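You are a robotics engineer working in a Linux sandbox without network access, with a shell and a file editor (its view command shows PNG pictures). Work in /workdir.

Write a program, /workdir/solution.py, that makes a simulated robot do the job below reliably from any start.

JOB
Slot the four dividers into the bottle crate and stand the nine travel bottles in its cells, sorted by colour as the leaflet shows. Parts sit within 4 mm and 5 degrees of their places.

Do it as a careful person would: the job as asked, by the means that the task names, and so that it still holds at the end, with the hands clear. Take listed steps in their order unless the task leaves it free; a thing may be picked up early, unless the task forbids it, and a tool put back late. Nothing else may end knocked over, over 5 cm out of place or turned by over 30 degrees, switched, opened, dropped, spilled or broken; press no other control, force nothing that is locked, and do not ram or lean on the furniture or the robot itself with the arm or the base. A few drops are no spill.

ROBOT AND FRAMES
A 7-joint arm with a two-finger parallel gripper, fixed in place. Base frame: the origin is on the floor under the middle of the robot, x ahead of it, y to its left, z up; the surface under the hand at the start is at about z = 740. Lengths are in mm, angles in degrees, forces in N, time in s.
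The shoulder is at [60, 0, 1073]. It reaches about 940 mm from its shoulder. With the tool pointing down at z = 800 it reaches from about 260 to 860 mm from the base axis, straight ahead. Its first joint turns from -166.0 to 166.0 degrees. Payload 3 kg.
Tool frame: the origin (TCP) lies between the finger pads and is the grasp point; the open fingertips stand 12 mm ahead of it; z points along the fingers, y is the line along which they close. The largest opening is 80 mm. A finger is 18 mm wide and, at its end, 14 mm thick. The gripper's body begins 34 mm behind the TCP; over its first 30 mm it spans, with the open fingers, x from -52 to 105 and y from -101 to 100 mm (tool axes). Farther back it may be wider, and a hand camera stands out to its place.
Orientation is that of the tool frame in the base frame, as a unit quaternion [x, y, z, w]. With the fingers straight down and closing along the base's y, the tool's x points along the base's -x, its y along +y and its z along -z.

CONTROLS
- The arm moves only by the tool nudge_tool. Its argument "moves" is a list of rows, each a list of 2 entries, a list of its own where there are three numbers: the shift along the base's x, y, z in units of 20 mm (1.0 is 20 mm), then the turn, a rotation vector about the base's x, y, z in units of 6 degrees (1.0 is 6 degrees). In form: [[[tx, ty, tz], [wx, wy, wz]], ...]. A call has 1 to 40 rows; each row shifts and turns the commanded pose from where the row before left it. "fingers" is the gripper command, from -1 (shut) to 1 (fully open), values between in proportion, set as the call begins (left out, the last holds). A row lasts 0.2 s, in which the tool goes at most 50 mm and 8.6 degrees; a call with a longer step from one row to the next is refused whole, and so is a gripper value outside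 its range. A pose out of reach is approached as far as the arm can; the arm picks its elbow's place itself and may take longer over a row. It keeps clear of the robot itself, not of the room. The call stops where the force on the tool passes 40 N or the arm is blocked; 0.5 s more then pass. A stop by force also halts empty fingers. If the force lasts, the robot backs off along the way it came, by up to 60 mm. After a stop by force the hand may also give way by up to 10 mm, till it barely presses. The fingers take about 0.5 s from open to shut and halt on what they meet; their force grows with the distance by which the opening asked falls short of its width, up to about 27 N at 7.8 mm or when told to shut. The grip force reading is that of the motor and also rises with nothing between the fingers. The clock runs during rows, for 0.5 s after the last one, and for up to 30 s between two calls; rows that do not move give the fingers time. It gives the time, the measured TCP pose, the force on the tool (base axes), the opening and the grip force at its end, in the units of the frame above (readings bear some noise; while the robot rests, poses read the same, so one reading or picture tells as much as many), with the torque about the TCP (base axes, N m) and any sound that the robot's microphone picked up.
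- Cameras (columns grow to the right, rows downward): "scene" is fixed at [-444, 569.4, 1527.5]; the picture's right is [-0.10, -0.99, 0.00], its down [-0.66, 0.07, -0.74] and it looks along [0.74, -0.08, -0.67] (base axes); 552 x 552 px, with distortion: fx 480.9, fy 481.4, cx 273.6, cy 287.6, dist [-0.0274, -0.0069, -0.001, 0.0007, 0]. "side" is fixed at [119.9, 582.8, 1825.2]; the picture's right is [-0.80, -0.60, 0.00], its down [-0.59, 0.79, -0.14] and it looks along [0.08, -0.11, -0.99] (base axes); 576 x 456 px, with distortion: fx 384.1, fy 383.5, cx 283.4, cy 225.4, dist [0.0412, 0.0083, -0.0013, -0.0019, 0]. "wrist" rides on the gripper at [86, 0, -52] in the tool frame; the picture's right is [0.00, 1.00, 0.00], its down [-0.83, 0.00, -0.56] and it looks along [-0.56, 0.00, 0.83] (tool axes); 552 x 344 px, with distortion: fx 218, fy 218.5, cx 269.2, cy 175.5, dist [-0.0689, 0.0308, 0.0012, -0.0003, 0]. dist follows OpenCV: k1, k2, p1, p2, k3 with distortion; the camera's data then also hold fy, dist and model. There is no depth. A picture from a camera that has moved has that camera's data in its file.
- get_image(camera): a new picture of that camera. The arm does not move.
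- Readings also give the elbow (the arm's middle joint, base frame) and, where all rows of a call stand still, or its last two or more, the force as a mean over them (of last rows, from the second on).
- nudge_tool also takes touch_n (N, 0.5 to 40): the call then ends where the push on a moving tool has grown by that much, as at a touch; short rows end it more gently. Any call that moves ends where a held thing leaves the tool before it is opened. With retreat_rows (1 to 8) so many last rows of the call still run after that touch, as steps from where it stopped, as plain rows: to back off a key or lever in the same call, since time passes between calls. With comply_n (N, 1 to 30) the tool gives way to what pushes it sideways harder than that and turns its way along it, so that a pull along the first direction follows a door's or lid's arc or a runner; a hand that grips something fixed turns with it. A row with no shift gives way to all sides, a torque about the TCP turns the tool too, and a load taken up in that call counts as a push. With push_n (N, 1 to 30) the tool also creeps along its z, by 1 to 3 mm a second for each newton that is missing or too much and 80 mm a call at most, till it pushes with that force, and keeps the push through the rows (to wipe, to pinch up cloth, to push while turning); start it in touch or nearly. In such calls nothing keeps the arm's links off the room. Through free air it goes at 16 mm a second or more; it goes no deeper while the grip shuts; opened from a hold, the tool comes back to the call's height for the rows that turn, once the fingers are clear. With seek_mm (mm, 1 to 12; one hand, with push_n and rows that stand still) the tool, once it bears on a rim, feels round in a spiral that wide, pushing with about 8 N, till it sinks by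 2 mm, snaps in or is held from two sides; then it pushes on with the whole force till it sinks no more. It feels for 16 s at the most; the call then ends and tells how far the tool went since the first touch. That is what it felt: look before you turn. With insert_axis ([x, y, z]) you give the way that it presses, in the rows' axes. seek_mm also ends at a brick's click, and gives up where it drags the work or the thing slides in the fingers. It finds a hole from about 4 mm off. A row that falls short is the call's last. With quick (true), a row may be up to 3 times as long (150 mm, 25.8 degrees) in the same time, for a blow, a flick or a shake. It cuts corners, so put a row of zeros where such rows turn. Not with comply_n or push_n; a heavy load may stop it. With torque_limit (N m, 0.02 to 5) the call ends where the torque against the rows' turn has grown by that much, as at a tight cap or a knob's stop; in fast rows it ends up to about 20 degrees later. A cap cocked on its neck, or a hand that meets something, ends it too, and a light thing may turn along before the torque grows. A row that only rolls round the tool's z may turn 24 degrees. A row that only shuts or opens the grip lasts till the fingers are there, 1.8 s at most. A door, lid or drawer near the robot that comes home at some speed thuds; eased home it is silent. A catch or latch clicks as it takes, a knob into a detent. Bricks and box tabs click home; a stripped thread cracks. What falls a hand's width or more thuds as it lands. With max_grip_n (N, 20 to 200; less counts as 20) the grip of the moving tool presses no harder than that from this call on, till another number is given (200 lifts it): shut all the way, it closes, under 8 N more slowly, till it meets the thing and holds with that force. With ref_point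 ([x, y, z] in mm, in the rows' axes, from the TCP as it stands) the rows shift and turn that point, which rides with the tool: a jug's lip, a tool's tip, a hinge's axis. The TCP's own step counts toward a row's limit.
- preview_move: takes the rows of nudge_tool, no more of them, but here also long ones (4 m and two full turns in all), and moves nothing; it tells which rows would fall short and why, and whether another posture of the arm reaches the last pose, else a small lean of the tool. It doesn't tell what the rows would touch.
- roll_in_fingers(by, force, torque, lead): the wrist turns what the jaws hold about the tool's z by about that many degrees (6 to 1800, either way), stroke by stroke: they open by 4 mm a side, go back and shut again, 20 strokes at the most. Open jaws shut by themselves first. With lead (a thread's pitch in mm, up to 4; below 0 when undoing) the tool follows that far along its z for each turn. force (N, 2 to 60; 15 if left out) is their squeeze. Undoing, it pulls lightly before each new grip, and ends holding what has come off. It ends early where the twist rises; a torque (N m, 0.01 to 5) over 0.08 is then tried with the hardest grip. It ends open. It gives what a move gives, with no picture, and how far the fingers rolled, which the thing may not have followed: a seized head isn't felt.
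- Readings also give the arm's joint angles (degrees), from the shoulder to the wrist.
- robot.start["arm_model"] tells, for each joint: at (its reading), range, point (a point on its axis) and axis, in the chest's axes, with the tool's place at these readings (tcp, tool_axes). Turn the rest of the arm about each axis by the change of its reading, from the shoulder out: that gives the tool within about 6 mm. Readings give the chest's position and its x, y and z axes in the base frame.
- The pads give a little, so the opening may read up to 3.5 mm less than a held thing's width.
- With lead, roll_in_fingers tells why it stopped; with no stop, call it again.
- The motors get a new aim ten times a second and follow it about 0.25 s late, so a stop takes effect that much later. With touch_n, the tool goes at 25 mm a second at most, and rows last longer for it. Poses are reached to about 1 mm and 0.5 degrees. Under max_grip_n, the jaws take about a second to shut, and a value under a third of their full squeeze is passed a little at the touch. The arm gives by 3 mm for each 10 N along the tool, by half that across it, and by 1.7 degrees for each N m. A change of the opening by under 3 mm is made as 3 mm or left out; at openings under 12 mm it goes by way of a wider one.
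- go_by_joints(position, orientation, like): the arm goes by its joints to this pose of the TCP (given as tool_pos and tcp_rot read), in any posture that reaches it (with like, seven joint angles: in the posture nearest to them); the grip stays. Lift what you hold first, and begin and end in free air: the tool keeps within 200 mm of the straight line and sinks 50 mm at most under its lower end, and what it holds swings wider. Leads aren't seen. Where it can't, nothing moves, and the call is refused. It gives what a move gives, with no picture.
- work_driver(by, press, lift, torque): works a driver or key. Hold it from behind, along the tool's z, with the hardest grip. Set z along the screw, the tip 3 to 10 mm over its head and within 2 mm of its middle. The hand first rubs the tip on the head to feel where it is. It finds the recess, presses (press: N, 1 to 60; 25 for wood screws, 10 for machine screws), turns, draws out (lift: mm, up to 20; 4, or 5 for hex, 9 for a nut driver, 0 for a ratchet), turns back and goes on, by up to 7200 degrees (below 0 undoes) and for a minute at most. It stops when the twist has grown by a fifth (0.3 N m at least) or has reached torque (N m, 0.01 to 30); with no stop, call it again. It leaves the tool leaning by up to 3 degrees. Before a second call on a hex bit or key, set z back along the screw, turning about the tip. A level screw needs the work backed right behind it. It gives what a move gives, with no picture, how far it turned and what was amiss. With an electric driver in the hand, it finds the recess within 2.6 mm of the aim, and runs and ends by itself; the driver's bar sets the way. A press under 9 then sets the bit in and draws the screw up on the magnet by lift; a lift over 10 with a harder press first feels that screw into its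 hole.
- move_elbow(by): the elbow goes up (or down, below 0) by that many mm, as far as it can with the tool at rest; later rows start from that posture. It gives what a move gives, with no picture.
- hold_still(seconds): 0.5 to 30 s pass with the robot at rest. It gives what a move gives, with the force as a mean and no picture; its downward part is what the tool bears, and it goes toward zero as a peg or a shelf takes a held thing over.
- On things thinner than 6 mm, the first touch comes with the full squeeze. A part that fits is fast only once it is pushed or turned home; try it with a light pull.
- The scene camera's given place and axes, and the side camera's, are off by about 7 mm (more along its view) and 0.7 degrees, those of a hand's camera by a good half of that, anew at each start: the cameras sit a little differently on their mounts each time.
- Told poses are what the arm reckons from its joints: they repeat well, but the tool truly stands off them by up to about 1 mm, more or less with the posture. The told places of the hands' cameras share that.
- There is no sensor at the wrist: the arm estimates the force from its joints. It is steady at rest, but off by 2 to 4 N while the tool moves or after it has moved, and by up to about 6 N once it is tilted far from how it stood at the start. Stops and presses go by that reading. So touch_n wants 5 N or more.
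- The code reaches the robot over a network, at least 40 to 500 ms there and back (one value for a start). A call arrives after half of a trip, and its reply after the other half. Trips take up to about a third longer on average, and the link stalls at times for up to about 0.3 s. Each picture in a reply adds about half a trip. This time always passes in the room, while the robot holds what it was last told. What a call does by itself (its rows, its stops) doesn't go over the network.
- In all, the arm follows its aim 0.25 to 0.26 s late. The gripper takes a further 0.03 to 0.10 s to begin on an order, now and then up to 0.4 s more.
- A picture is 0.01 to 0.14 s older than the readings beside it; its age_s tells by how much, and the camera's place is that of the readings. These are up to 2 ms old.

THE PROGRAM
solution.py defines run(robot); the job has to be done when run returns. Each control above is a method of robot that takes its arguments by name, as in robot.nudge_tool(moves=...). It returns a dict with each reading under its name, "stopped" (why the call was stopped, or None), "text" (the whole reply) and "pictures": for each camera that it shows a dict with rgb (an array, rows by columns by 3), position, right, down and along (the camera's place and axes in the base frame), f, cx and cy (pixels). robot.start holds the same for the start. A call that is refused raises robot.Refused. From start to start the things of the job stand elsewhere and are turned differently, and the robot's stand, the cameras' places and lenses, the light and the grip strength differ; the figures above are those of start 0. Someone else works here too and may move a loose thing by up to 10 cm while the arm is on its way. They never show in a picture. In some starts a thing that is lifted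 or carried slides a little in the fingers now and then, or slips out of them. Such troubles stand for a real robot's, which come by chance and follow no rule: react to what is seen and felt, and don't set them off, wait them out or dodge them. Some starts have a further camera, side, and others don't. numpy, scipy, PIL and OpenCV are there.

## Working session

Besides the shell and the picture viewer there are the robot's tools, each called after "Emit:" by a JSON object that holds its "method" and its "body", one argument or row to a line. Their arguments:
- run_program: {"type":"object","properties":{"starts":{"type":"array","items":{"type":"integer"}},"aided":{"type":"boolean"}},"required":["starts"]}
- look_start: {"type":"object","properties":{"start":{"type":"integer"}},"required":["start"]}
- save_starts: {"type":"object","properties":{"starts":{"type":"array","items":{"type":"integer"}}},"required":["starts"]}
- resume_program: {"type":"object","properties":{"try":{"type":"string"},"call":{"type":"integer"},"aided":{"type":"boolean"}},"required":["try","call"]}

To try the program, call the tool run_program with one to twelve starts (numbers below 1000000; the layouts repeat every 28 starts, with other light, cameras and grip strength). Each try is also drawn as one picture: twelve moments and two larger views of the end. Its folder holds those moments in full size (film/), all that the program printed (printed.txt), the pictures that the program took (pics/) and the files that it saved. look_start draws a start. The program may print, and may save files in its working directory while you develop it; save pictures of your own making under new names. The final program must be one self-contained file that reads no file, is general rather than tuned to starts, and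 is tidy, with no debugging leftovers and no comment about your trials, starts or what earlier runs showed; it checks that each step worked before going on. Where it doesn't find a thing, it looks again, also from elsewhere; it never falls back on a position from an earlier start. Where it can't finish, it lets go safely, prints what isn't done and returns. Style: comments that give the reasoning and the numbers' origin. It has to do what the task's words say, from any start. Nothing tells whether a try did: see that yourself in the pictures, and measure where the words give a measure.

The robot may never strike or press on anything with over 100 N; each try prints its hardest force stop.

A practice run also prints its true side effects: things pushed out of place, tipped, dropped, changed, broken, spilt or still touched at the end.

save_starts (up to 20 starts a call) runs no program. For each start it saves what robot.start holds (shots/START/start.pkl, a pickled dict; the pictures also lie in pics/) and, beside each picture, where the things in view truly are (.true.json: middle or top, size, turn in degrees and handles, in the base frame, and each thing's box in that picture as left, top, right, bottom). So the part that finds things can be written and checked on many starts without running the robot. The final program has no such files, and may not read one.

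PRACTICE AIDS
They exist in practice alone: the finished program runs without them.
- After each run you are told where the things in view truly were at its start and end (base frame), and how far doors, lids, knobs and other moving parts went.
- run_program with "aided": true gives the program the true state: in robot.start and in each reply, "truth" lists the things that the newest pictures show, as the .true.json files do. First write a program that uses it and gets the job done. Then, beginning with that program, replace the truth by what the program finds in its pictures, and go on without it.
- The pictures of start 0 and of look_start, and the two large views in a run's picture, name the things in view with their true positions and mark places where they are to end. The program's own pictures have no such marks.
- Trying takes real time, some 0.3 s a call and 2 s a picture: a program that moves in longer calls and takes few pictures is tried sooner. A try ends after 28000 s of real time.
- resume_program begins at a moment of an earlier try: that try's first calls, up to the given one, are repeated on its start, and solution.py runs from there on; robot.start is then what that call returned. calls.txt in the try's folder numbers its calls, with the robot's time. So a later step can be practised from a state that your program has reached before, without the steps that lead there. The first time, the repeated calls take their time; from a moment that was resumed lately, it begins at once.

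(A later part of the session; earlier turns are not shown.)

```bash
cd /workdir; cat src/50_arm.py src/70_world.py
```

```text
# ---------------------------------------------------------------------------- the arm

class Kinematics:
    """The arm's joints as the robot describes them, to plan for reach and for room round the links."""

    WRIST_BACK = 207.0      # from the TCP back along the tool to the level of the wrist's joints
    LINK_RADIUS = 65.0
    SLACK = 5.0
    STRETCHED = 38.0        # the elbow is straight at 27 degrees, where the arm loses control of its reach

    def __init__(self, start):
        model = start["arm_model"]
        chest = pose(start["chest position"], np.transpose(start["chest axes"]))
        self.rest = np.array(model["at"])
        self.points = apply(chest, model["point"])
        self.axes = unit(np.array(model["axis"]) @ chest[:3, :3].T)
        self.tool = chest @ pose(model["tcp"], np.transpose(model["tool_axes"]))
        self.shoulder = self.points[0]
        self.low, self.high = (np.array(model["range"]) + [10, -10]).T
        self.low[3], self.high[3] = self.STRETCHED, self.high[3] + 3

    def chain(self, joints):
        """The tool's pose, and each joint's point and axis."""
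        turns = np.tile(np.eye(4), (len(joints), 1, 1))
        turns[:, :3, :3] = Rotation.from_rotvec(self.axes * (joints - self.rest)[:, None], degrees=True).as_matrix()
        turns[:, :3, 3] = self.points - np.einsum("nij,nj->ni", turns[:, :3, :3], self.points)
        frames = np.array(list(itertools.accumulate(turns, np.matmul)))
        points = np.einsum("nij,nj->ni", frames[:, :3, :3], self.points) + frames[:, :3, 3]
        return frames[-1] @ self.tool, points, np.einsum("nij,nj->ni", frames[:, :3, :3], self.axes)

    def solve(self, target, joints=None, slack=0.0):
        """Joint angles for a tool pose with the elbow up, near the given ones; None if out of reach.

        The joints stay well off their limits, or by `slack` degrees less.
        """
        back = target[:3, 3] - self.WRIST_BACK * target[:3, 2] - self.shoulder
        if np.linalg.norm(back) > 820:   # upper arm, forearm and wrist in one line
            return None
        if joints is None:
            azimuth = heading(back)
            middle = (self.low[6] + self.high[6]) / 2
            joints = np.array([azimuth, 20, 0, 100, 0, 60, middle + wrap(azimuth + 90 - heading(target[:3, 1]) - middle)])
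        scale = np.array([1, 1, 1, 4, 4, 4])
        upright_elbow = np.diag([0, 0, 0.01, 0, 0, 0, 0])
        for _ in range(25):
            tool, points, axes = self.chain(joints)
            error = scale * step_between(tool, target)
            if np.linalg.norm(error) < 0.3:
                return joints
            rates = scale * np.c_[np.radians(np.cross(axes, tool[:3, 3] - points)), axes]
            step = np.linalg.solve(rates @ rates.T + 0.1 * np.eye(7) + upright_elbow, rates @ error - upright_elbow @ joints)
            joints = np.clip(joints + step / max(1, np.abs(step).max() / 25), self.low - slack, self.high + slack)
        return None

    def arc(self, start, end):
        """The tool's poses as the joints turn evenly from one set of angles to another."""
        return [self.chain(joints)[0] for joints in np.linspace(start, end, int(np.abs(end - start).max() / 8) + 2)]

    def links(self, joints):
        """Centres of balls that hold the forearm and the wrist."""
        _, points, axes = self.chain(joints)
        return np.vstack([np.linspace(points[3], points[4], 6), points[5] + np.outer((-50, 50), axes[5])])

    def strain(self, point):
        """How far a point lies off the ring round the shoulder in which the tool can be turned every way."""
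        return max(0.0, abs(np.linalg.norm((point - self.shoulder)[:2]) - 550) - 170)

    def drawn_in(self, frame, height, radius):
        """The pose raised to a height, its wrist no farther from the shoulder than `radius`."""
        out = (frame[:3, 3] - self.WRIST_BACK * frame[:3, 2] - self.shoulder)[:2]
        wanted = np.clip(np.linalg.norm(out), 300, radius)
        return shift(*(wanted * unit(out) - out), height - frame[2, 3]) @ frame


class Arm:
    """Moves the tool and keeps the last readings."""

    ROW_SHIFT, ROW_TURN, ROWS = 45.0, 8.0, 40    # within a call's limits
    TOUCH = 8.0                                  # twice the error of the force reading

    def __init__(self, robot):
        self.robot, self.model = robot, Kinematics(robot.start)
        self.holding = False
        self.take(robot.start)
        self.aim = self.tool     # rows count from the commanded pose, which no reply tells

    def take(self, reply):
        self.tool = pose(reply["tool_pos"], Rotation.from_quat(reply["tcp_rot"]).as_matrix())
        self.joints = np.array(reply["joint angles"])
        self.opening, self.force = reply["finger_gap"], np.array(reply["wrist_force"])
        self.stopped = reply["stopped"]

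    def finish(self, reply, target):
        """Tells whether the tool has got to the target."""
        self.take(reply)
        distance, angle = gap_between(self.tool, target)
        arrived = not self.stopped and distance < 4 and angle < 2
        self.aim = target if arrived else self.tool
        if self.holding and self.opening < 1:
            self.holding = False
            raise Trouble("the part slipped out of the fingers")
        return arrived

    def attempt(self, *targets, pace=1.0, **options):
        """Go in straight lines through the targets; tells whether the tool got there."""
        rows, last = [], self.aim
        for target in targets:
            step = step_between(last, target)
            count = int(max(np.linalg.norm(step[:3]) / self.ROW_SHIFT, np.linalg.norm(step[3:]) / self.ROW_TURN) / pace) + 1
            rows += [[(step[:3] / count / 20).tolist(), (step[3:] / count / 6).tolist()]] * count
            last = target
        for first in range(0, len(rows), self.ROWS):
            reply = self.robot.nudge_tool(moves=rows[first:first + self.ROWS], **options)
            if reply["stopped"]:
                break
        return self.finish(reply, last)

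    def move(self, *targets, **options):
        if not self.attempt(*targets, **options):
            raise Trouble(self.stopped or "the arm fell short")

    def feel(self, *targets):
        """Go slowly and stop at a touch; tells whether the tool got there."""
        return self.attempt(*targets, touch_n=self.TOUCH)

    def settle(self, target):
        """Come to a pose always from the same side, so that the joints' friction leaves the same error."""
        sideways = unit(np.cross(Z, target[:3, 3]))
        self.move(stepped(target, np.r_[3 * sideways + 8 * Z, -1.5 * Z]), target, pace=0.2)

    def travel(self, target):
        """Swing round to a pose in free air. Going by joints keeps the elbow up and the wrist unwound."""
        goal = self.model.solve(target, slack=self.model.SLACK)
        if goal is None:
            raise Trouble("a pose is out of reach")
        legs = int(abs(goal[0] - self.joints[0] + goal[2] - self.joints[2]) / 50) + 1   # a long arc is refused
        for joints in np.linspace(self.joints, goal, legs + 1)[1:]:
            frame = target if np.allclose(joints, goal) else self.model.chain(joints)[0]
            quaternion = Rotation.from_matrix(frame[:3, :3]).as_quat()
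            try:
                reply = self.robot.go_by_joints(position=frame[:3, 3].tolist(), orientation=quaternion.tolist(),
                                                like=joints.tolist())
            except self.robot.Refused:
                self.move(*self.model.arc(self.joints, joints)[1:-1], frame)
                continue
            if not self.finish(reply, frame):
                raise Trouble(self.stopped or "the arm fell short")

    def set_fingers(self, opening):
        self.holding = False
        fingers = float(np.clip(2 * opening / Hand.WIDEST - 1, -1, 1))
        self.take(self.robot.nudge_tool(moves=[[[0, 0, 0], [0, 0, 0]]] * 3, fingers=fingers))

    def grip(self):
        self.set_fingers(0)
        self.holding = self.opening > 1


# ---------------------------------------------------------------------------- keeping track of things

class World:
    """Where everything is, as last seen."""

    def __init__(self):
        self.lens = Lens()
        self.table = self.crate = self.leaflet = None
        self.boards, self.racks = [], []
        self.loose = []                 # parts that are neither in their places nor in the hand
        self.placed = {}                # parts by their entries in PLACES
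        self.held = self.grip = None    # the part in the hand, and the grip on it as last seen
        self.doubts = Counter()         # how often a glance did not find a thing where it should be

    def things(self, *but):
        everything = [self.crate, self.leaflet, *self.boards, *self.racks, *self.loose, *self.placed.values()]
        return [thing for thing in everything if thing and thing not in but]

    def screens(self, *but):
        """The things that can hide others."""
        return [thing for thing in self.things(*but) if not thing.GROUND]

    def undone(self):
        return [place for place in PLACES if place not in self.placed]

    def missing(self):
        """How many parts of each kind are not accounted for."""
        counts = Counter(kind for kind, _ in PLACES)
        counts.subtract(part.kind for part in [*self.loose, *self.placed.values(), self.held] if part)
        return counts

    def remove(self, part):
        self.loose = [other for other in self.loose if other is not part]
        self.placed = {place: other for place, other in self.placed.items() if other is not part}

    def in_crate(self, part):
        x, y, _ = np.abs(apply(inverse(self.crate.frame), part.position))
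        return x < Crate.HALF_X and y < Crate.HALF_Y

    def on_board(self, part):
        return any(board.distance(np.r_[part.position[:2], board.position[2] + 1]) < 0 for board in self.boards)

    def sits_in(self, part, place):
        """Whether a part is down in that place. Grooves and cells then hold it as nearly as the job asks."""
        off = inverse(self.crate.place(*place)) @ part.frame
        turned = abs(wrap(heading(off[:3, 0]), 180))
        return np.linalg.norm(off[:2, 3]) < 8 and abs(off[2, 3]) < 4 and tilt_of(off) < 7 and turned < 15

    def settle(self, part):
        """Note a loose part that sits in a place of its kind, or set one that stands on what it stands on.

        Either is known better than a fit can tell.
        """
        for place in self.undone():
            if place[0] == part.kind and self.sits_in(part, place):
                self.remove(part)
                self.placed[place], part.frame = part, self.crate.place(*place)
                return
        floor = self.table.height + (Crate.FLOOR if self.in_crate(part) else Board.HEIGHT * self.on_board(part))
        height = floor + part.STANDING
        if tilt_of(part.frame) < (10 if isinstance(part, Divider) else 5) and abs(part.position[2] - height) < 5:
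            part.frame = upright(*part.position[:2], height, heading(part.frame[:3, 0]))

    def put_crate(self, frame):
        """What is in the crate goes with it."""
        self.crate.frame = frame
        for place, part in self.placed.items():
            part.frame = self.crate.place(*place)

    def follow_crate(self, views):
        """Refit the crate; tells whether it is seen about where it was."""
        crate = self.crate.at(self.crate.frame)
        if fit(crate, views, self.screens(self.crate), (10, 10, 0.01, 0.001, 0.001, 5)) < 0.5:
            return False
        self.put_crate(crate.frame)
        return True

    def find_fixtures(self, views):
        """The table, the crate, the boards and the leaflet; tells whether the first two were found."""
        self.table = self.table or find_table(views)
        if not self.table:
            return False
        low, high, height = self.table.low - 40, self.table.high + 40, self.table.height
        if not (self.crate and self.follow_crate(views)):
            crate = find_crate(views, Plan(low, high, 4.0), height)
            if not crate or fit(crate, views, (), SLIDING if self.crate else (30, 30, 5, 0.001, 0.001, 20)) < 0.25:
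                return False
            if self.crate:
                facing = crate.frame[:3, 0] @ self.crate.frame[:3, 0] > 0
                self.put_crate(crate.frame @ turn(Z, 0 if facing else 180))
                self.follow_crate(views)
            else:
                self.crate = crate
        self.boards = find_boards(views, Plan(low, high, 6.0), height) or self.boards
        self.leaflet = find_leaflet(views, Plan(low, high, 6.0), height) or self.leaflet
        for thing in self.boards + [self.leaflet] * bool(self.leaflet):
            fit(thing, views, [self.crate], SLIDING)
        return True

    def confirm(self, part, views):
        """Refit a part in several views; tells whether it is there."""
        screens = self.screens(part)
        if part.stands and self.in_crate(part):     # little more than its top is seen
            share = fit(part, views, screens, IN_PLACE, (6, 4, 3, 2))
            return share > 0.35 and (isinstance(part, Divider) or bottle_evidence(part, views, screens)["cap"] > 0.3)
        if isinstance(part, Divider) and part.stands:
            return fit(part, views, screens, IN_RACK, (6, 4, 3, 2)) * divider_quality(part, views, screens) > 0.12
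        if isinstance(part, Divider):
            return fit(part, views, screens, NEARBY, (6, 4, 3, 2)) * plate_quality(part, views, screens) > 0.3
        share = fit(part, views, screens, UPRIGHT if tilt_of(part.frame) < 3 else NEARBY, (6, 4, 3, 2))
        return is_borne(part, self.table, screens) and bottle_quality(part, share, views, screens) > 0.35

    def review(self, views):
        """Strike off the placed parts that are not seen in their places. Bottles hide the dividers, but also prove them."""
        bottles = {place: part for place, part in self.placed.items() if isinstance(part, Bottle)}
        for place, part in list((bottles or self.placed).items()):
            if not (self.confirm(part, views) and self.sits_in(part, place)):
                self.remove(part)
            part.frame = self.crate.place(*place)

    def measure(self, place, views):
        """Where in its cell a placed bottle stands; as the crate is fitted in the same views, their errors cancel."""
        twin = self.placed[place].at(self.crate.place(*place))
        share = fit(twin, views, self.screens(self.placed[place]), SEATED, (6, 4, 3, 2))
        return twin.frame if share > 0.5 else self.crate.place(*place)

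    def search_cells(self, views):
        """A bottle that has got into a cell shows little more than its cap; what is missing helps to tell its colour."""
        for place in self.undone():
            colours = [colour for colour in COLOURS if self.missing()[colour]]
            bottle = place[0] in COLOURS and colours and Bottle(self.crate.place(*place), None)
            if bottle and all(part.distance(bottle.position) > 0 for part in self.loose):
                seen = bottle_evidence(bottle, views, self.screens())
                bottle = Bottle(bottle.frame, max(colours, key=seen.get))
                if seen["cap"] > 0.5 and self.confirm(bottle, views) and self.sits_in(bottle, place):
                    self.loose.append(bottle)

    def find_parts(self, views):
        """Drop the parts that are no longer where they were, and search for all that are missing."""
        for view in views:
            view.set_apart(self.crate)
            view.keep_to_table(self.table, self.leaflet)
        self.review(views)
        self.loose = [part for part in self.loose if self.confirm(part, views)]
        if any(self.missing()[kind] for kind in COLOURS):
            self.loose += find_standing_bottles(views, self.table, self.missing(), self.screens())
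        if any(self.missing()[kind] for kind in DIVIDERS):
            self.loose += filter(self.on_board, find_dividers(views, self.table, self.missing(), self.screens()))
        for kind in COLOURS + DIVIDERS:
            if self.missing()[kind]:
                self.loose += find_fallen_parts(views, self.table, kind, self.missing()[kind], self.screens())
        if self.placed:
            self.search_cells(views)
        for part in self.loose:
            self.settle(part)

    def doubt(self, thing, name):
        """A doubt that surveys have twice found groundless is not raised again."""
        self.doubts[thing] += 1
        if self.doubts[thing] <= 2:
            raise Trouble(f"{name} is no longer where it was")

    def watch(self, view):
        """Raise Trouble if the picture shows bare ground where a bottle or the crate should be."""
        view.set_apart(self.crate)
        for bottle in self.loose:
            if isinstance(bottle, Bottle):
                seen = bottle_evidence(bottle, [view], self.screens())
                if seen["cap"] < -0.1 and seen[bottle.colour] < 0.05 or seen[bottle.colour] < -0.3:
                    self.doubt(bottle, f"a {bottle.name}")
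        shares = poll([view], self.crate.rim, ["table", "wood"], self.screens(self.crate))
        if shares["table"].sum() > max(4, 0.4 * shares["wood"].sum()):
            self.doubt(self.crate, "the crate")
```

```bash
cd /workdir; cat src/60_plan.py
```

```text
# ---------------------------------------------------------------------------- planning a move

CARRY = 320.0        # the TCP's height over the table on the way: a held bottle then clears standing ones by 50 mm
FAR = 760.0          # how far from the shoulder the wrist can be at that height
BACK_OFF = 60.0      # the fingers come and go along their own axis for this far
STEEPEST = 52.0      # a tool that leans more brings the arm's wrist down to the table
RELEASE = 6.0        # by this much the fingers open wider than a part to let it go
DEPTH = 22.0         # a part reaches this far past the TCP: 12 mm short of the housing, and safe if it slides

# The tool's pose in a part's frame as the fingers close (`frame`) and once they hold it (`held`).
Grip = namedtuple("Grip", "cost frame held width")
# The pose in which a part is let go, `drop` mm over where it comes to rest; `place` if that is one of PLACES.
Goal = namedtuple("Goal", "cost frame drop place", defaults=(1.5, None))
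Move = namedtuple("Move", "cost part grip opening goal")


@functools.lru_cache(maxsize=None)
def divider_grips(kind):
    """Grips on the upper edge, best where the camera just sees the near end, 79 mm from the TCP.

    The others serve where a divider stands at the end of the arm's reach: off its middle, with
    the tool leaning along it or even a little across it.
    """
    divider, grips = Divider(np.eye(4), kind), []
    for side, along, lean, depth in itertools.product((0, 180), (0, 25, -25, 45, -45, 65, -65), (0, 10, -10, 20, -20), (DEPTH, 10)):
        x = max(0.0, divider.half - 79) + along
        spot = turn(Z, side) @ shift(x=-x, z=-depth)
        held = spot @ turn(Y, 180 + lean)
        if abs(x) < divider.half - 15 and Hand(held, 20).distance(divider.skin).min() > 5:
            cost = abs(along) / 15 + abs(lean) / 5 + (DEPTH - depth) / 4
            grips += [Grip(cost + abs(skew), spot @ turn(X, skew) @ turn(Y, 180 + lean), held, Divider.THICKNESS)
                      for skew in (0, 3, -3, 6, -6, 9, -9, 12, -12)]
    return grips


@functools.lru_cache(maxsize=None)
def edge_grips(kind):
    """Grips across the 70 mm of a divider that lies too flat for a finger to get behind it.

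    They end with the fingertips just over the lower of its edges; the rest of the way is felt.
    """
    half, grips = Divider.LENGTHS[kind] / 2, []
    for side, roll, along, skew, lean in lattice((90, -90), (0, 180), np.linspace(-1, 1, 9), range(-15, 16, 5), (0, 8, -8, 16, -16)):
        spot = shift(along * (half - 9), 0, -Divider.HEIGHT / 2) @ turn(X, side + skew) @ turn(Y, lean) @ turn(Z, roll)
        frame = spot @ shift(z=Divider.HEIGHT / 2 * abs(np.sin(np.radians(skew))) - 13.5)
        grips.append(Grip(2 * abs(along) + abs(skew) / 8 + abs(lean) / 8, frame, frame, Divider.HEIGHT))
    return grips


@functools.lru_cache(maxsize=None)
def bottle_grips():
    """Grips across either side, from over the cap to square on, in which the housing clears the bottle.

    No finger fits between two bottles in the crate, but one does in the gap that four of them leave at
    their corners. So there are grips across the corners too, which friction keeps from turning.
    """
    bottle, grips = Bottle(np.eye(4), None), []
    leans = (0, 15, -15, 30, -30, 45, -45, 60, -60, 75, -75, 90, -90, 110, -110, 130, -130)
    square = lattice((0, 90, 180, 270), leans, (12, DEPTH, 32, 45, 66, 95, 110), (0, 5, 9))
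    diagonal = lattice(np.add.outer((90, 270), both(33.5)).ravel(), (0, 8, -8, 16, -16), (12, DEPTH), [0])
    for roll, lean, depth, back in np.vstack([square, diagonal]):
        frame = shift(z=Bottle.HALF - depth) @ turn(Z, roll) @ turn(Y, 180 + lean) @ shift(z=-back)
        width = np.ptp(bottle.parts[0].corners @ frame[:3, 1])
        # The pads should lie well on the bottle, best on its flat sides, and its weight should not twist it in them.
        lever = abs(np.sin(np.radians(lean)) * (Bottle.HALF - depth))
        cost = (depth < DEPTH) + (back / 6) ** 2 + lever / 50 + (roll % 180 > 0) / 4 + 1.5 * (roll % 90 > 0)
        if Hand(frame, width + 8).distance(bottle.skin).min() > 3:
            grips.append(Grip(cost, frame, frame, width))
    return grips


def grips_for(part):
    """All grips on a part. A fallen bottle may also be taken askew: it turns square in the closing fingers."""
    if isinstance(part, Divider):
        return divider_grips(part.kind) + ([] if part.stands else edge_grips(part.kind))
    if part.stands:
        return bottle_grips()
    return [grip._replace(cost=grip.cost + abs(twist) / 12, frame=turn(Z, twist) @ grip.frame)
            for twist in (0, 6, -6, 12, -12, 24, -24) for grip in bottle_grips() if np.abs(grip.frame[:2, 1]).max() > 0.99]


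def presses_for(part):
    """Grips of no width: the shut fingers press on top of a part, to drag it."""
    skin, presses = part.skin, []
    for index, yaw, lean in itertools.product(range(3), range(0, 360, 30), (0, 20, -20)):
        spot = apply(part.frame, part.SPINE[index])[:2]
        top = skin[np.linalg.norm(skin[:, :2] - spot, axis=1) < 16, 2].max()
        frame = inverse(part.frame) @ pointing_down((*spot, top), yaw, lean) @ shift(z=-15)
        presses.append(Grip(min(index, 1), frame, frame, 0.0))
    return presses


def tool_lean(frame):
    return 180 - tilt_of(frame)


def poses_along(path):
    """Poses close together on straight lines through the given ones."""
    yield path[0]
    for start, end in zip(path, path[1:]):
        distance, angle = gap_between(start, end)
        count = int(max(distance / 20, angle / 10)) + 1
        yield from (stepped(start, step_between(start, end) * (index + 1) / count) for index in range(count))


class Room:
    """What the hand, the arm and a held part have to keep clear of.

    A plan leaves margins that a `tight` room gives away when it is checked after a closer look.
    """

    AMPLE = 25.0

    def __init__(self, model, table, things, tight=False):
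        self.model, self.table, self.things = model, table, things
        self.margin, self.slack = (0.5, model.SLACK) if tight else (2.5, 0.0)
        self.skins = [thing.skin for thing in things]
        self.boxes = np.array([(skin.min(0) - self.AMPLE, skin.max(0) + self.AMPLE) for skin in self.skins])
        self.is_ground = np.array([thing.GROUND for thing in things] + [True])

    def gaps(self, body):
        """The body's distance from each thing, up to AMPLE, and last from the table."""
        points = body.skin
        low, high = points.min(0), points.max(0)
        gaps = np.r_[np.full(len(self.things), self.AMPLE), low[2] - self.table.height]
        for index in np.flatnonzero(np.all((self.boxes[:, 0] < high) & (self.boxes[:, 1] > low), axis=1)):
            skin, (start, end) = self.skins[index], self.boxes[index]
            own = points[np.all((points > start) & (points < end), axis=1)]
            other = skin[np.all((skin > low - self.AMPLE) & (skin < high + self.AMPLE), axis=1)]
            gaps[index] = min(self.things[index].distance(own).min(initial=self.AMPLE),
                              body.distance(other).min(initial=self.AMPLE))
        return gaps

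    def clears(self, body, path, least):
        """Whether the body keeps the given distances all along a path."""
        return all(np.all(self.gaps(body.at(frame)) >= least) for frame in poses_along(path))

    def over(self, frame):
        """The pose raised to carrying height. A level tool is turned down, or its housing would reach to the leaflet."""
        if tool_lean(frame) > STEEPEST + self.model.SLACK:
            frame = stepped(frame, np.r_[0, 0, 0, (tool_lean(frame) - 35) * unit(np.cross(Z, frame[:3, 2]))])
        return self.model.drawn_in(frame, self.table.height + CARRY, FAR)

    def beside(self, frame):
        """A pose at carrying height from which the camera sees the sides of what the fingers point at."""
        poses = (self.over(frame @ shift(y=side)) for side in (80, -80))
        return next((aside for aside in poses if self.reaches([aside])), self.over(frame))

    def empty_way(self, tool):
        """The way out from a grip with open fingers; the way in is the same."""
        clear = tool @ shift(z=-BACK_OFF)
        return [tool, clear, self.over(clear)]

    def laden_way(self, tool):
        """The way up with a part, straight up for more than a divider's height; the way down is the same."""
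        return [tool, shift(z=90) @ tool, self.over(tool)]

    def reaches(self, way):
        """Whether the arm can come down the way with room for its links."""
        joints = None
        for frame in reversed(way):
            joints = self.model.solve(frame, joints, self.slack)
            if joints is None:
                return False
            balls = self.model.links(joints)
            gaps = [thing.distance(balls).min() for thing in self.things] + [balls[:, 2].min() - self.table.height]
            if min(gaps) < self.model.LINK_RADIUS - self.slack:
                return False
        return True

    def admits(self, part, tool, opening, extra=0.0):
        """Whether the part can be taken from its pose, or left in it, by the tool in that pose."""
        least = np.where(self.is_ground, min(2.0, self.margin), self.margin + extra)
        hand = Hand(tool, opening)
        empty, laden = self.empty_way(tool), self.laden_way(tool)
        if np.any(self.gaps(hand) < least) or not (self.reaches(empty) and self.reaches(laden)):
            return False
        # A part may touch things where it rests; it only must not come closer to them.
        carried = [frame @ inverse(tool) @ part.frame for frame in laden]
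        return (self.clears(hand, empty, least) and self.clears(hand, laden, least)
                and self.clears(part, carried, np.minimum(least, self.gaps(part) - 1.5)))

    def can_leave(self, part, grip, goal):
        """Whether a part that is held in this way can be left at the goal."""
        tool, there = goal.frame @ grip.held, part.at(goal.frame)
        if grip.width:
            free = goal.place and isinstance(part, Divider) or self.gaps(there).min() > -2     # the shapes lack slots
        else:
            free = self.clears(Hand(tool, 0), [part.frame @ grip.frame, tool], self.margin)
        return free and tool_lean(tool) < STEEPEST + self.slack and self.admits(there, tool, grip.width + RELEASE)

    def allows(self, move):
        return (self.admits(move.part, move.part.frame @ move.grip.frame, move.opening)
                and self.can_leave(move.part, move.grip, move.goal))

    def shortcut(self, part, grip, start, end):
        """A low way with a held part between two tool poses, so that it would not fall far; None if there is none."""
        for height in (45, 90):
            ends = [self.model.solve(shift(z=height) @ tool, slack=self.slack) for tool in (start, end)]
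            if all(joints is not None for joints in ends):
                way = self.model.arc(*ends)
                if (self.clears(Hand(start, grip.width), way, 12) and self.reaches(way)
                        and self.clears(part, [frame @ inverse(grip.held) for frame in way], 12)):
                    return way
        return None

    def free_spots(self, near, count=12):
        """Spots on the bare table with room round them, in easy reach and near a point, as (cost, x, y, azimuth)."""
        spots = lattice(*(np.arange(low, high, 20.0) for low, high in zip(self.table.low, self.table.high)))
        room = self.table.inset(spots)
        for thing, skin in zip(self.things, self.skins):
            outline = cv2.convexHull(skin[:, :2].astype(np.float32))
            extra = 20 * isinstance(thing, Board)    # a board is no hindrance to the hand
            gap = np.array([-cv2.pointPolygonTest(outline, tuple(spot), True) for spot in spots])
            room = np.minimum(room, np.where(gap > 35, gap + extra, gap))
        out = spots - self.model.shoulder[:2]
        costs = np.abs(np.linalg.norm(out, axis=1) - 550) / 120 + np.linalg.norm(spots - near[:2], axis=1) / 200
        costs = np.where(room > 45, costs - np.minimum(room, 120) / 30, np.inf)
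        chosen = []
        while len(chosen) < count and np.isfinite(costs.min()):
            best = costs.argmin()
            chosen.append((costs[best], *spots[best], heading(out[best])))
            costs[np.linalg.norm(spots - spots[best], axis=1) < 55] = np.inf
        return chosen

    def standing_goals(self, part, spots):
        height = self.table.height + part.STANDING + 1.5
        return [Goal(cost, upright(x, y, height, azimuth + yaw))
                for cost, x, y, azimuth in spots for yaw in range(0, 360, 45)]

    def lying_goals(self, spots):
        """Poses on a side or an edge, best with the cap toward the robot, where a leaning tool can take it."""
        goals = []
        for (cost, x, y, azimuth), yaw, roll in itertools.product(spots, range(-120, 121, 30), range(0, 360, 90)):
            height = self.table.height + (Bottle.THICKNESS if roll % 180 else Bottle.WIDTH) / 2 + 1.5
            frame = upright(x, y, height, azimuth + yaw) @ turn(Y, -90) @ turn(Z, roll)
            ends = apply(frame, lattice([0], [0], both(Bottle.HALF)))
            if self.table.inset(ends).min() > 25 and self.gaps(Bottle(frame, None))[:-1].min() > 6:
                goals.append(Goal(cost + abs(yaw) / 90, frame))
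        return goals

    def cap_goals(self):
        """Poses for a divider flat on the cap of a standing bottle, best one with room round it."""
        goals = []
        for bottle in (thing for thing in self.things if isinstance(thing, Bottle) and thing.stands):
            room = min(thing.distance(bottle.position) for thing in self.things if thing is not bottle and not thing.GROUND)
            top = shift(*bottle.position) @ shift(z=Bottle.HALF + Divider.THICKNESS / 2 + 1.5)
            goals += [Goal(-min(room, 150) / 40, top @ turn(Z, yaw) @ turn(X, side) @ shift(z=Divider.HEIGHT / 2))
                      for yaw, side in lattice(range(0, 360, 30), (90, -90))]
        return goals

    def dragging_goals(self, part):
        """Poses to which a part can slide in a straight line, best where the housing then has room all round."""
        goals, least = [], np.minimum(self.margin, self.gaps(part) - 1.5)
        inset = min(10, self.table.inset(part.skin).min() - 2)
        high = np.vstack([skin for skin, low in zip(self.skins, self.is_ground) if not low])
        for distance, direction in lattice((30, 50, 90, 140, 200, 270), range(0, 360, 10)):
            moved = part.at(shift(*(distance * turn(Z, direction)[:3, 0])) @ part.frame)
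            if self.table.inset(moved.skin).min() > inset and self.clears(part, [part.frame, moved.frame], least):
                room = np.linalg.norm((high - moved.position)[:, :2], axis=1).min()
                goals.append(Goal(distance / 100 - min(room, 120) / 20, moved.frame, 0.0))
        return goals

    def opening_for(self, part, grip):
        """How wide the fingers can come down round the part, with what cost. Wide is better, and so is room beside them."""
        tool = part.frame @ grip.frame
        if not grip.width:
            return (0 if self.admits(part, tool, 0) else np.inf), 0.0
        span = 2 * np.abs(apply(inverse(tool), part.skin)[:, 1]).max() if isinstance(part, Bottle) else grip.width
        for cost, (spare, extra) in enumerate(((18, 4.5), (9, 0))):
            opening = min(span + spare, Hand.WIDEST)
            if self.admits(part, tool, opening, extra):
                return cost, opening
        return np.inf, None

    def plan(self, part, grips, goals, then=None, effort=3000):
        """The best move of the part to one of the goals; None if so many checks find none.

        `then`, if given, tells for a goal whether the job can go on from there.
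        """
        steepest = 100 if isinstance(part, Divider) else STEEPEST     # a divider may lie high on a bottle's cap
        grips = [grip for grip in grips if tool_lean(part.frame @ grip.frame) < steepest]
        if not grips or not goals:
            return None
        first = np.array([tool_lean(part.frame @ grip.frame) for grip in grips])
        last = np.degrees(np.arccos(np.clip(-np.array([grip.held[:3, 2] for grip in grips])
                                            @ np.array([goal.frame[2, :3] for goal in goals]).T, -1, 1)))
        costs = np.add.outer([grip.cost for grip in grips] + (first / 40) ** 2, [goal.cost for goal in goals])
        costs = np.where(last < STEEPEST, costs + (last / 40) ** 2, np.inf)
        openings = {}
        while effort > 0 and np.isfinite(costs.min()):
            i, j = np.unravel_index(costs.argmin(), costs.shape)
            if i not in openings:
                extra, openings[i] = self.opening_for(part, grips[i])
                costs[i] += extra
            elif not self.can_leave(part, grips[i], goals[j]):
                costs[i, j], effort = np.inf, effort - 1
            elif then and not then(goals[j]):
                costs[:, j], effort = np.inf, effort - 100
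            else:
                return Move(costs[i, j], part, grips[i], openings[i], goals[j])
        return None


class Planner:
    """Chooses the next move."""

    def __init__(self, model, world):
        self.model, self.world = model, world
        self.failures = []          # the part's position and the grip in each move that failed, to try another next
        self.parked = set()         # bottles that were stood on a free spot

    def room(self, *but, tight=False):
        return Room(self.model, self.world.table, self.world.things(*but), tight)

    def grips_on(self, part):
        failed = Counter(frame.tobytes() for position, frame in self.failures if np.linalg.norm(position - part.position) < 20)
        return [grip._replace(cost=grip.cost + 4 * failed[grip.frame.tobytes()]) for grip in grips_for(part)]

    def place_goals(self, place):
        """A part may go in either way round. Where the fingers cannot follow it all the way, it slides down the rest."""
        frame = self.world.crate.place(*place)
        return [Goal(drop / 8, shift(z=drop) @ frame @ turn(Z, yaw), drop, place)
                for drop in (0.5, 4, 8, 12, 16, 22, 28, 34, 39) for yaw in (0, 180)]

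    def plan_aside(self, bottle, ignored=()):
        """Stand a bottle on a free spot or, if the tool cannot lean that far for it, lay it down better."""
        room, grips = self.room(bottle, *ignored), self.grips_on(bottle)
        spots = (self.room() if bottle.stands else self.room(bottle)).free_spots(bottle.position)
        standing = room.standing_goals(bottle, spots)
        return room.plan(bottle, grips, standing) or room.plan(
            bottle, grips, room.lying_goals(spots),
            then=lambda goal: room.plan(bottle.at(goal.frame), bottle_grips(), standing, effort=200))

    def plan_onto_cap(self, divider, place, ignored=()):
        """Lay a fallen divider on a bottle's cap, where the hand has room to take it by its faces."""
        room, goals = self.room(divider, *ignored), self.place_goals(place)[:2]
        plain = [grip for grip in divider_grips(divider.kind) if grip.cost <= 3]
        return room.plan(divider, self.grips_on(divider), room.cap_goals(), effort=10000,
                         then=lambda goal: room.plan(divider.at(goal.frame), plain, goals))

    def plan_stand(self, divider):
        """Stand a bottle on a free spot, if all that keeps a divider lying is the want of a cap with room round it."""
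        room = self.room(divider)
        grips = [grip for grip in edge_grips(divider.kind) if tool_lean(divider.frame @ grip.frame) < STEEPEST]
        if any(room.admits(divider, divider.frame @ grip.frame, Hand.WIDEST) for grip in grips):
            bottles = [part for part in self.world.loose if isinstance(part, Bottle) and part not in self.parked]
            return next(filter(None, (self.plan_aside(bottle) for bottle in bottles if bottle.stands)), None)
        return None

    def plan_drag(self, part):
        """Drag a fallen part that the hand cannot get round to where it can; not on a board, which would go with it.

        How a divider will then lie is not known.
        """
        room = self.room(part)
        return room.plan(part, presses_for(part), room.dragging_goals(part),
                         then=lambda goal: isinstance(part, Divider) or self.plan_aside(part.at(goal.frame), [part]))

    def plan_toward(self, part, place, ignored=()):
        """A move that takes the part to the place, or else is a step on the way there."""
        move = None
        if place[0] == part.kind and (part.stands or isinstance(part, Divider)):
            move = self.room(part, *ignored).plan(part, self.grips_on(part), self.place_goals(place))
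        if move or part in self.parked:
            return move
        move = self.plan_aside(part, ignored) if isinstance(part, Bottle) else self.plan_onto_cap(part, place, ignored)
        return move and move._replace(cost=move.cost + 100)

    def plan_past(self, part, place, movable):
        """A move that takes away one of the movable bottles that are in the part's way."""
        movable = [bottle for bottle in movable if bottle is not part]
        move = movable and self.plan_toward(part, place, movable)
        for bottle in movable if move else ():
            if not self.room(part, *(other for other in movable if other is not bottle)).allows(move):
                aside = self.plan_aside(bottle)
                if aside:
                    return aside
        return None

    def choose(self, place):
        """The next move toward filling the place; None if there is none."""
        world = self.world
        loose = [part for part in world.loose if isinstance(part, Bottle)]
        placed = [part for part in world.placed.values() if isinstance(part, Bottle)]
        # The housing reaches 101 mm to the sides: a fallen bottle nearer to the crate is best fetched before that fills.
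        urgent = [bottle for bottle in loose if not bottle.stands and world.crate.distance(bottle.skin).min() < 110]
        wanted = [part for part in world.loose if part.kind == place[0]]
        standing, fallen = ([part for part in wanted if part.stands == stands] for stands in (True, False))
        # A fallen part is easier to get at once the others are gone, but on the crate it is in their way.
        urgent += [part for part in fallen if isinstance(part, Divider) and world.crate.distance(part.skin).min() < 5]
        for parts in (urgent, standing, fallen):
            moves = list(filter(None, (self.plan_toward(part, place) for part in parts)))
            if moves:
                # Parts at the ends of the reach allow few grips, so they go first, while the crate has room for any.
                return min(moves, key=lambda move: move.cost - self.model.strain(move.part.position) / 40)
            for move in itertools.chain((self.plan_stand(part) for part in parts if isinstance(part, Divider)),
                                        (self.plan_past(part, place, loose) for part in parts),
                                        (self.plan_drag(part) for part in parts if not (part.stands or world.on_board(part))),
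                                        (self.plan_past(part, place, loose + placed) for part in parts if placed)):
                if move:
                    return move
        return None

    def goal_for_held(self, place):
        """Where the held part can go, as it now lies in the fingers: the place, if any, or else a free spot."""
        part, room = self.world.held, self.room(tight=True)
        goals = self.place_goals(place) if place and place[0] == part.kind else []
        spots = room.free_spots(part.position)
        goals += room.standing_goals(part, spots) + (room.lying_goals(spots) if isinstance(part, Bottle) else [])
        return next((goal for goal in goals if room.can_leave(part, self.world.grip, goal)), None)
```

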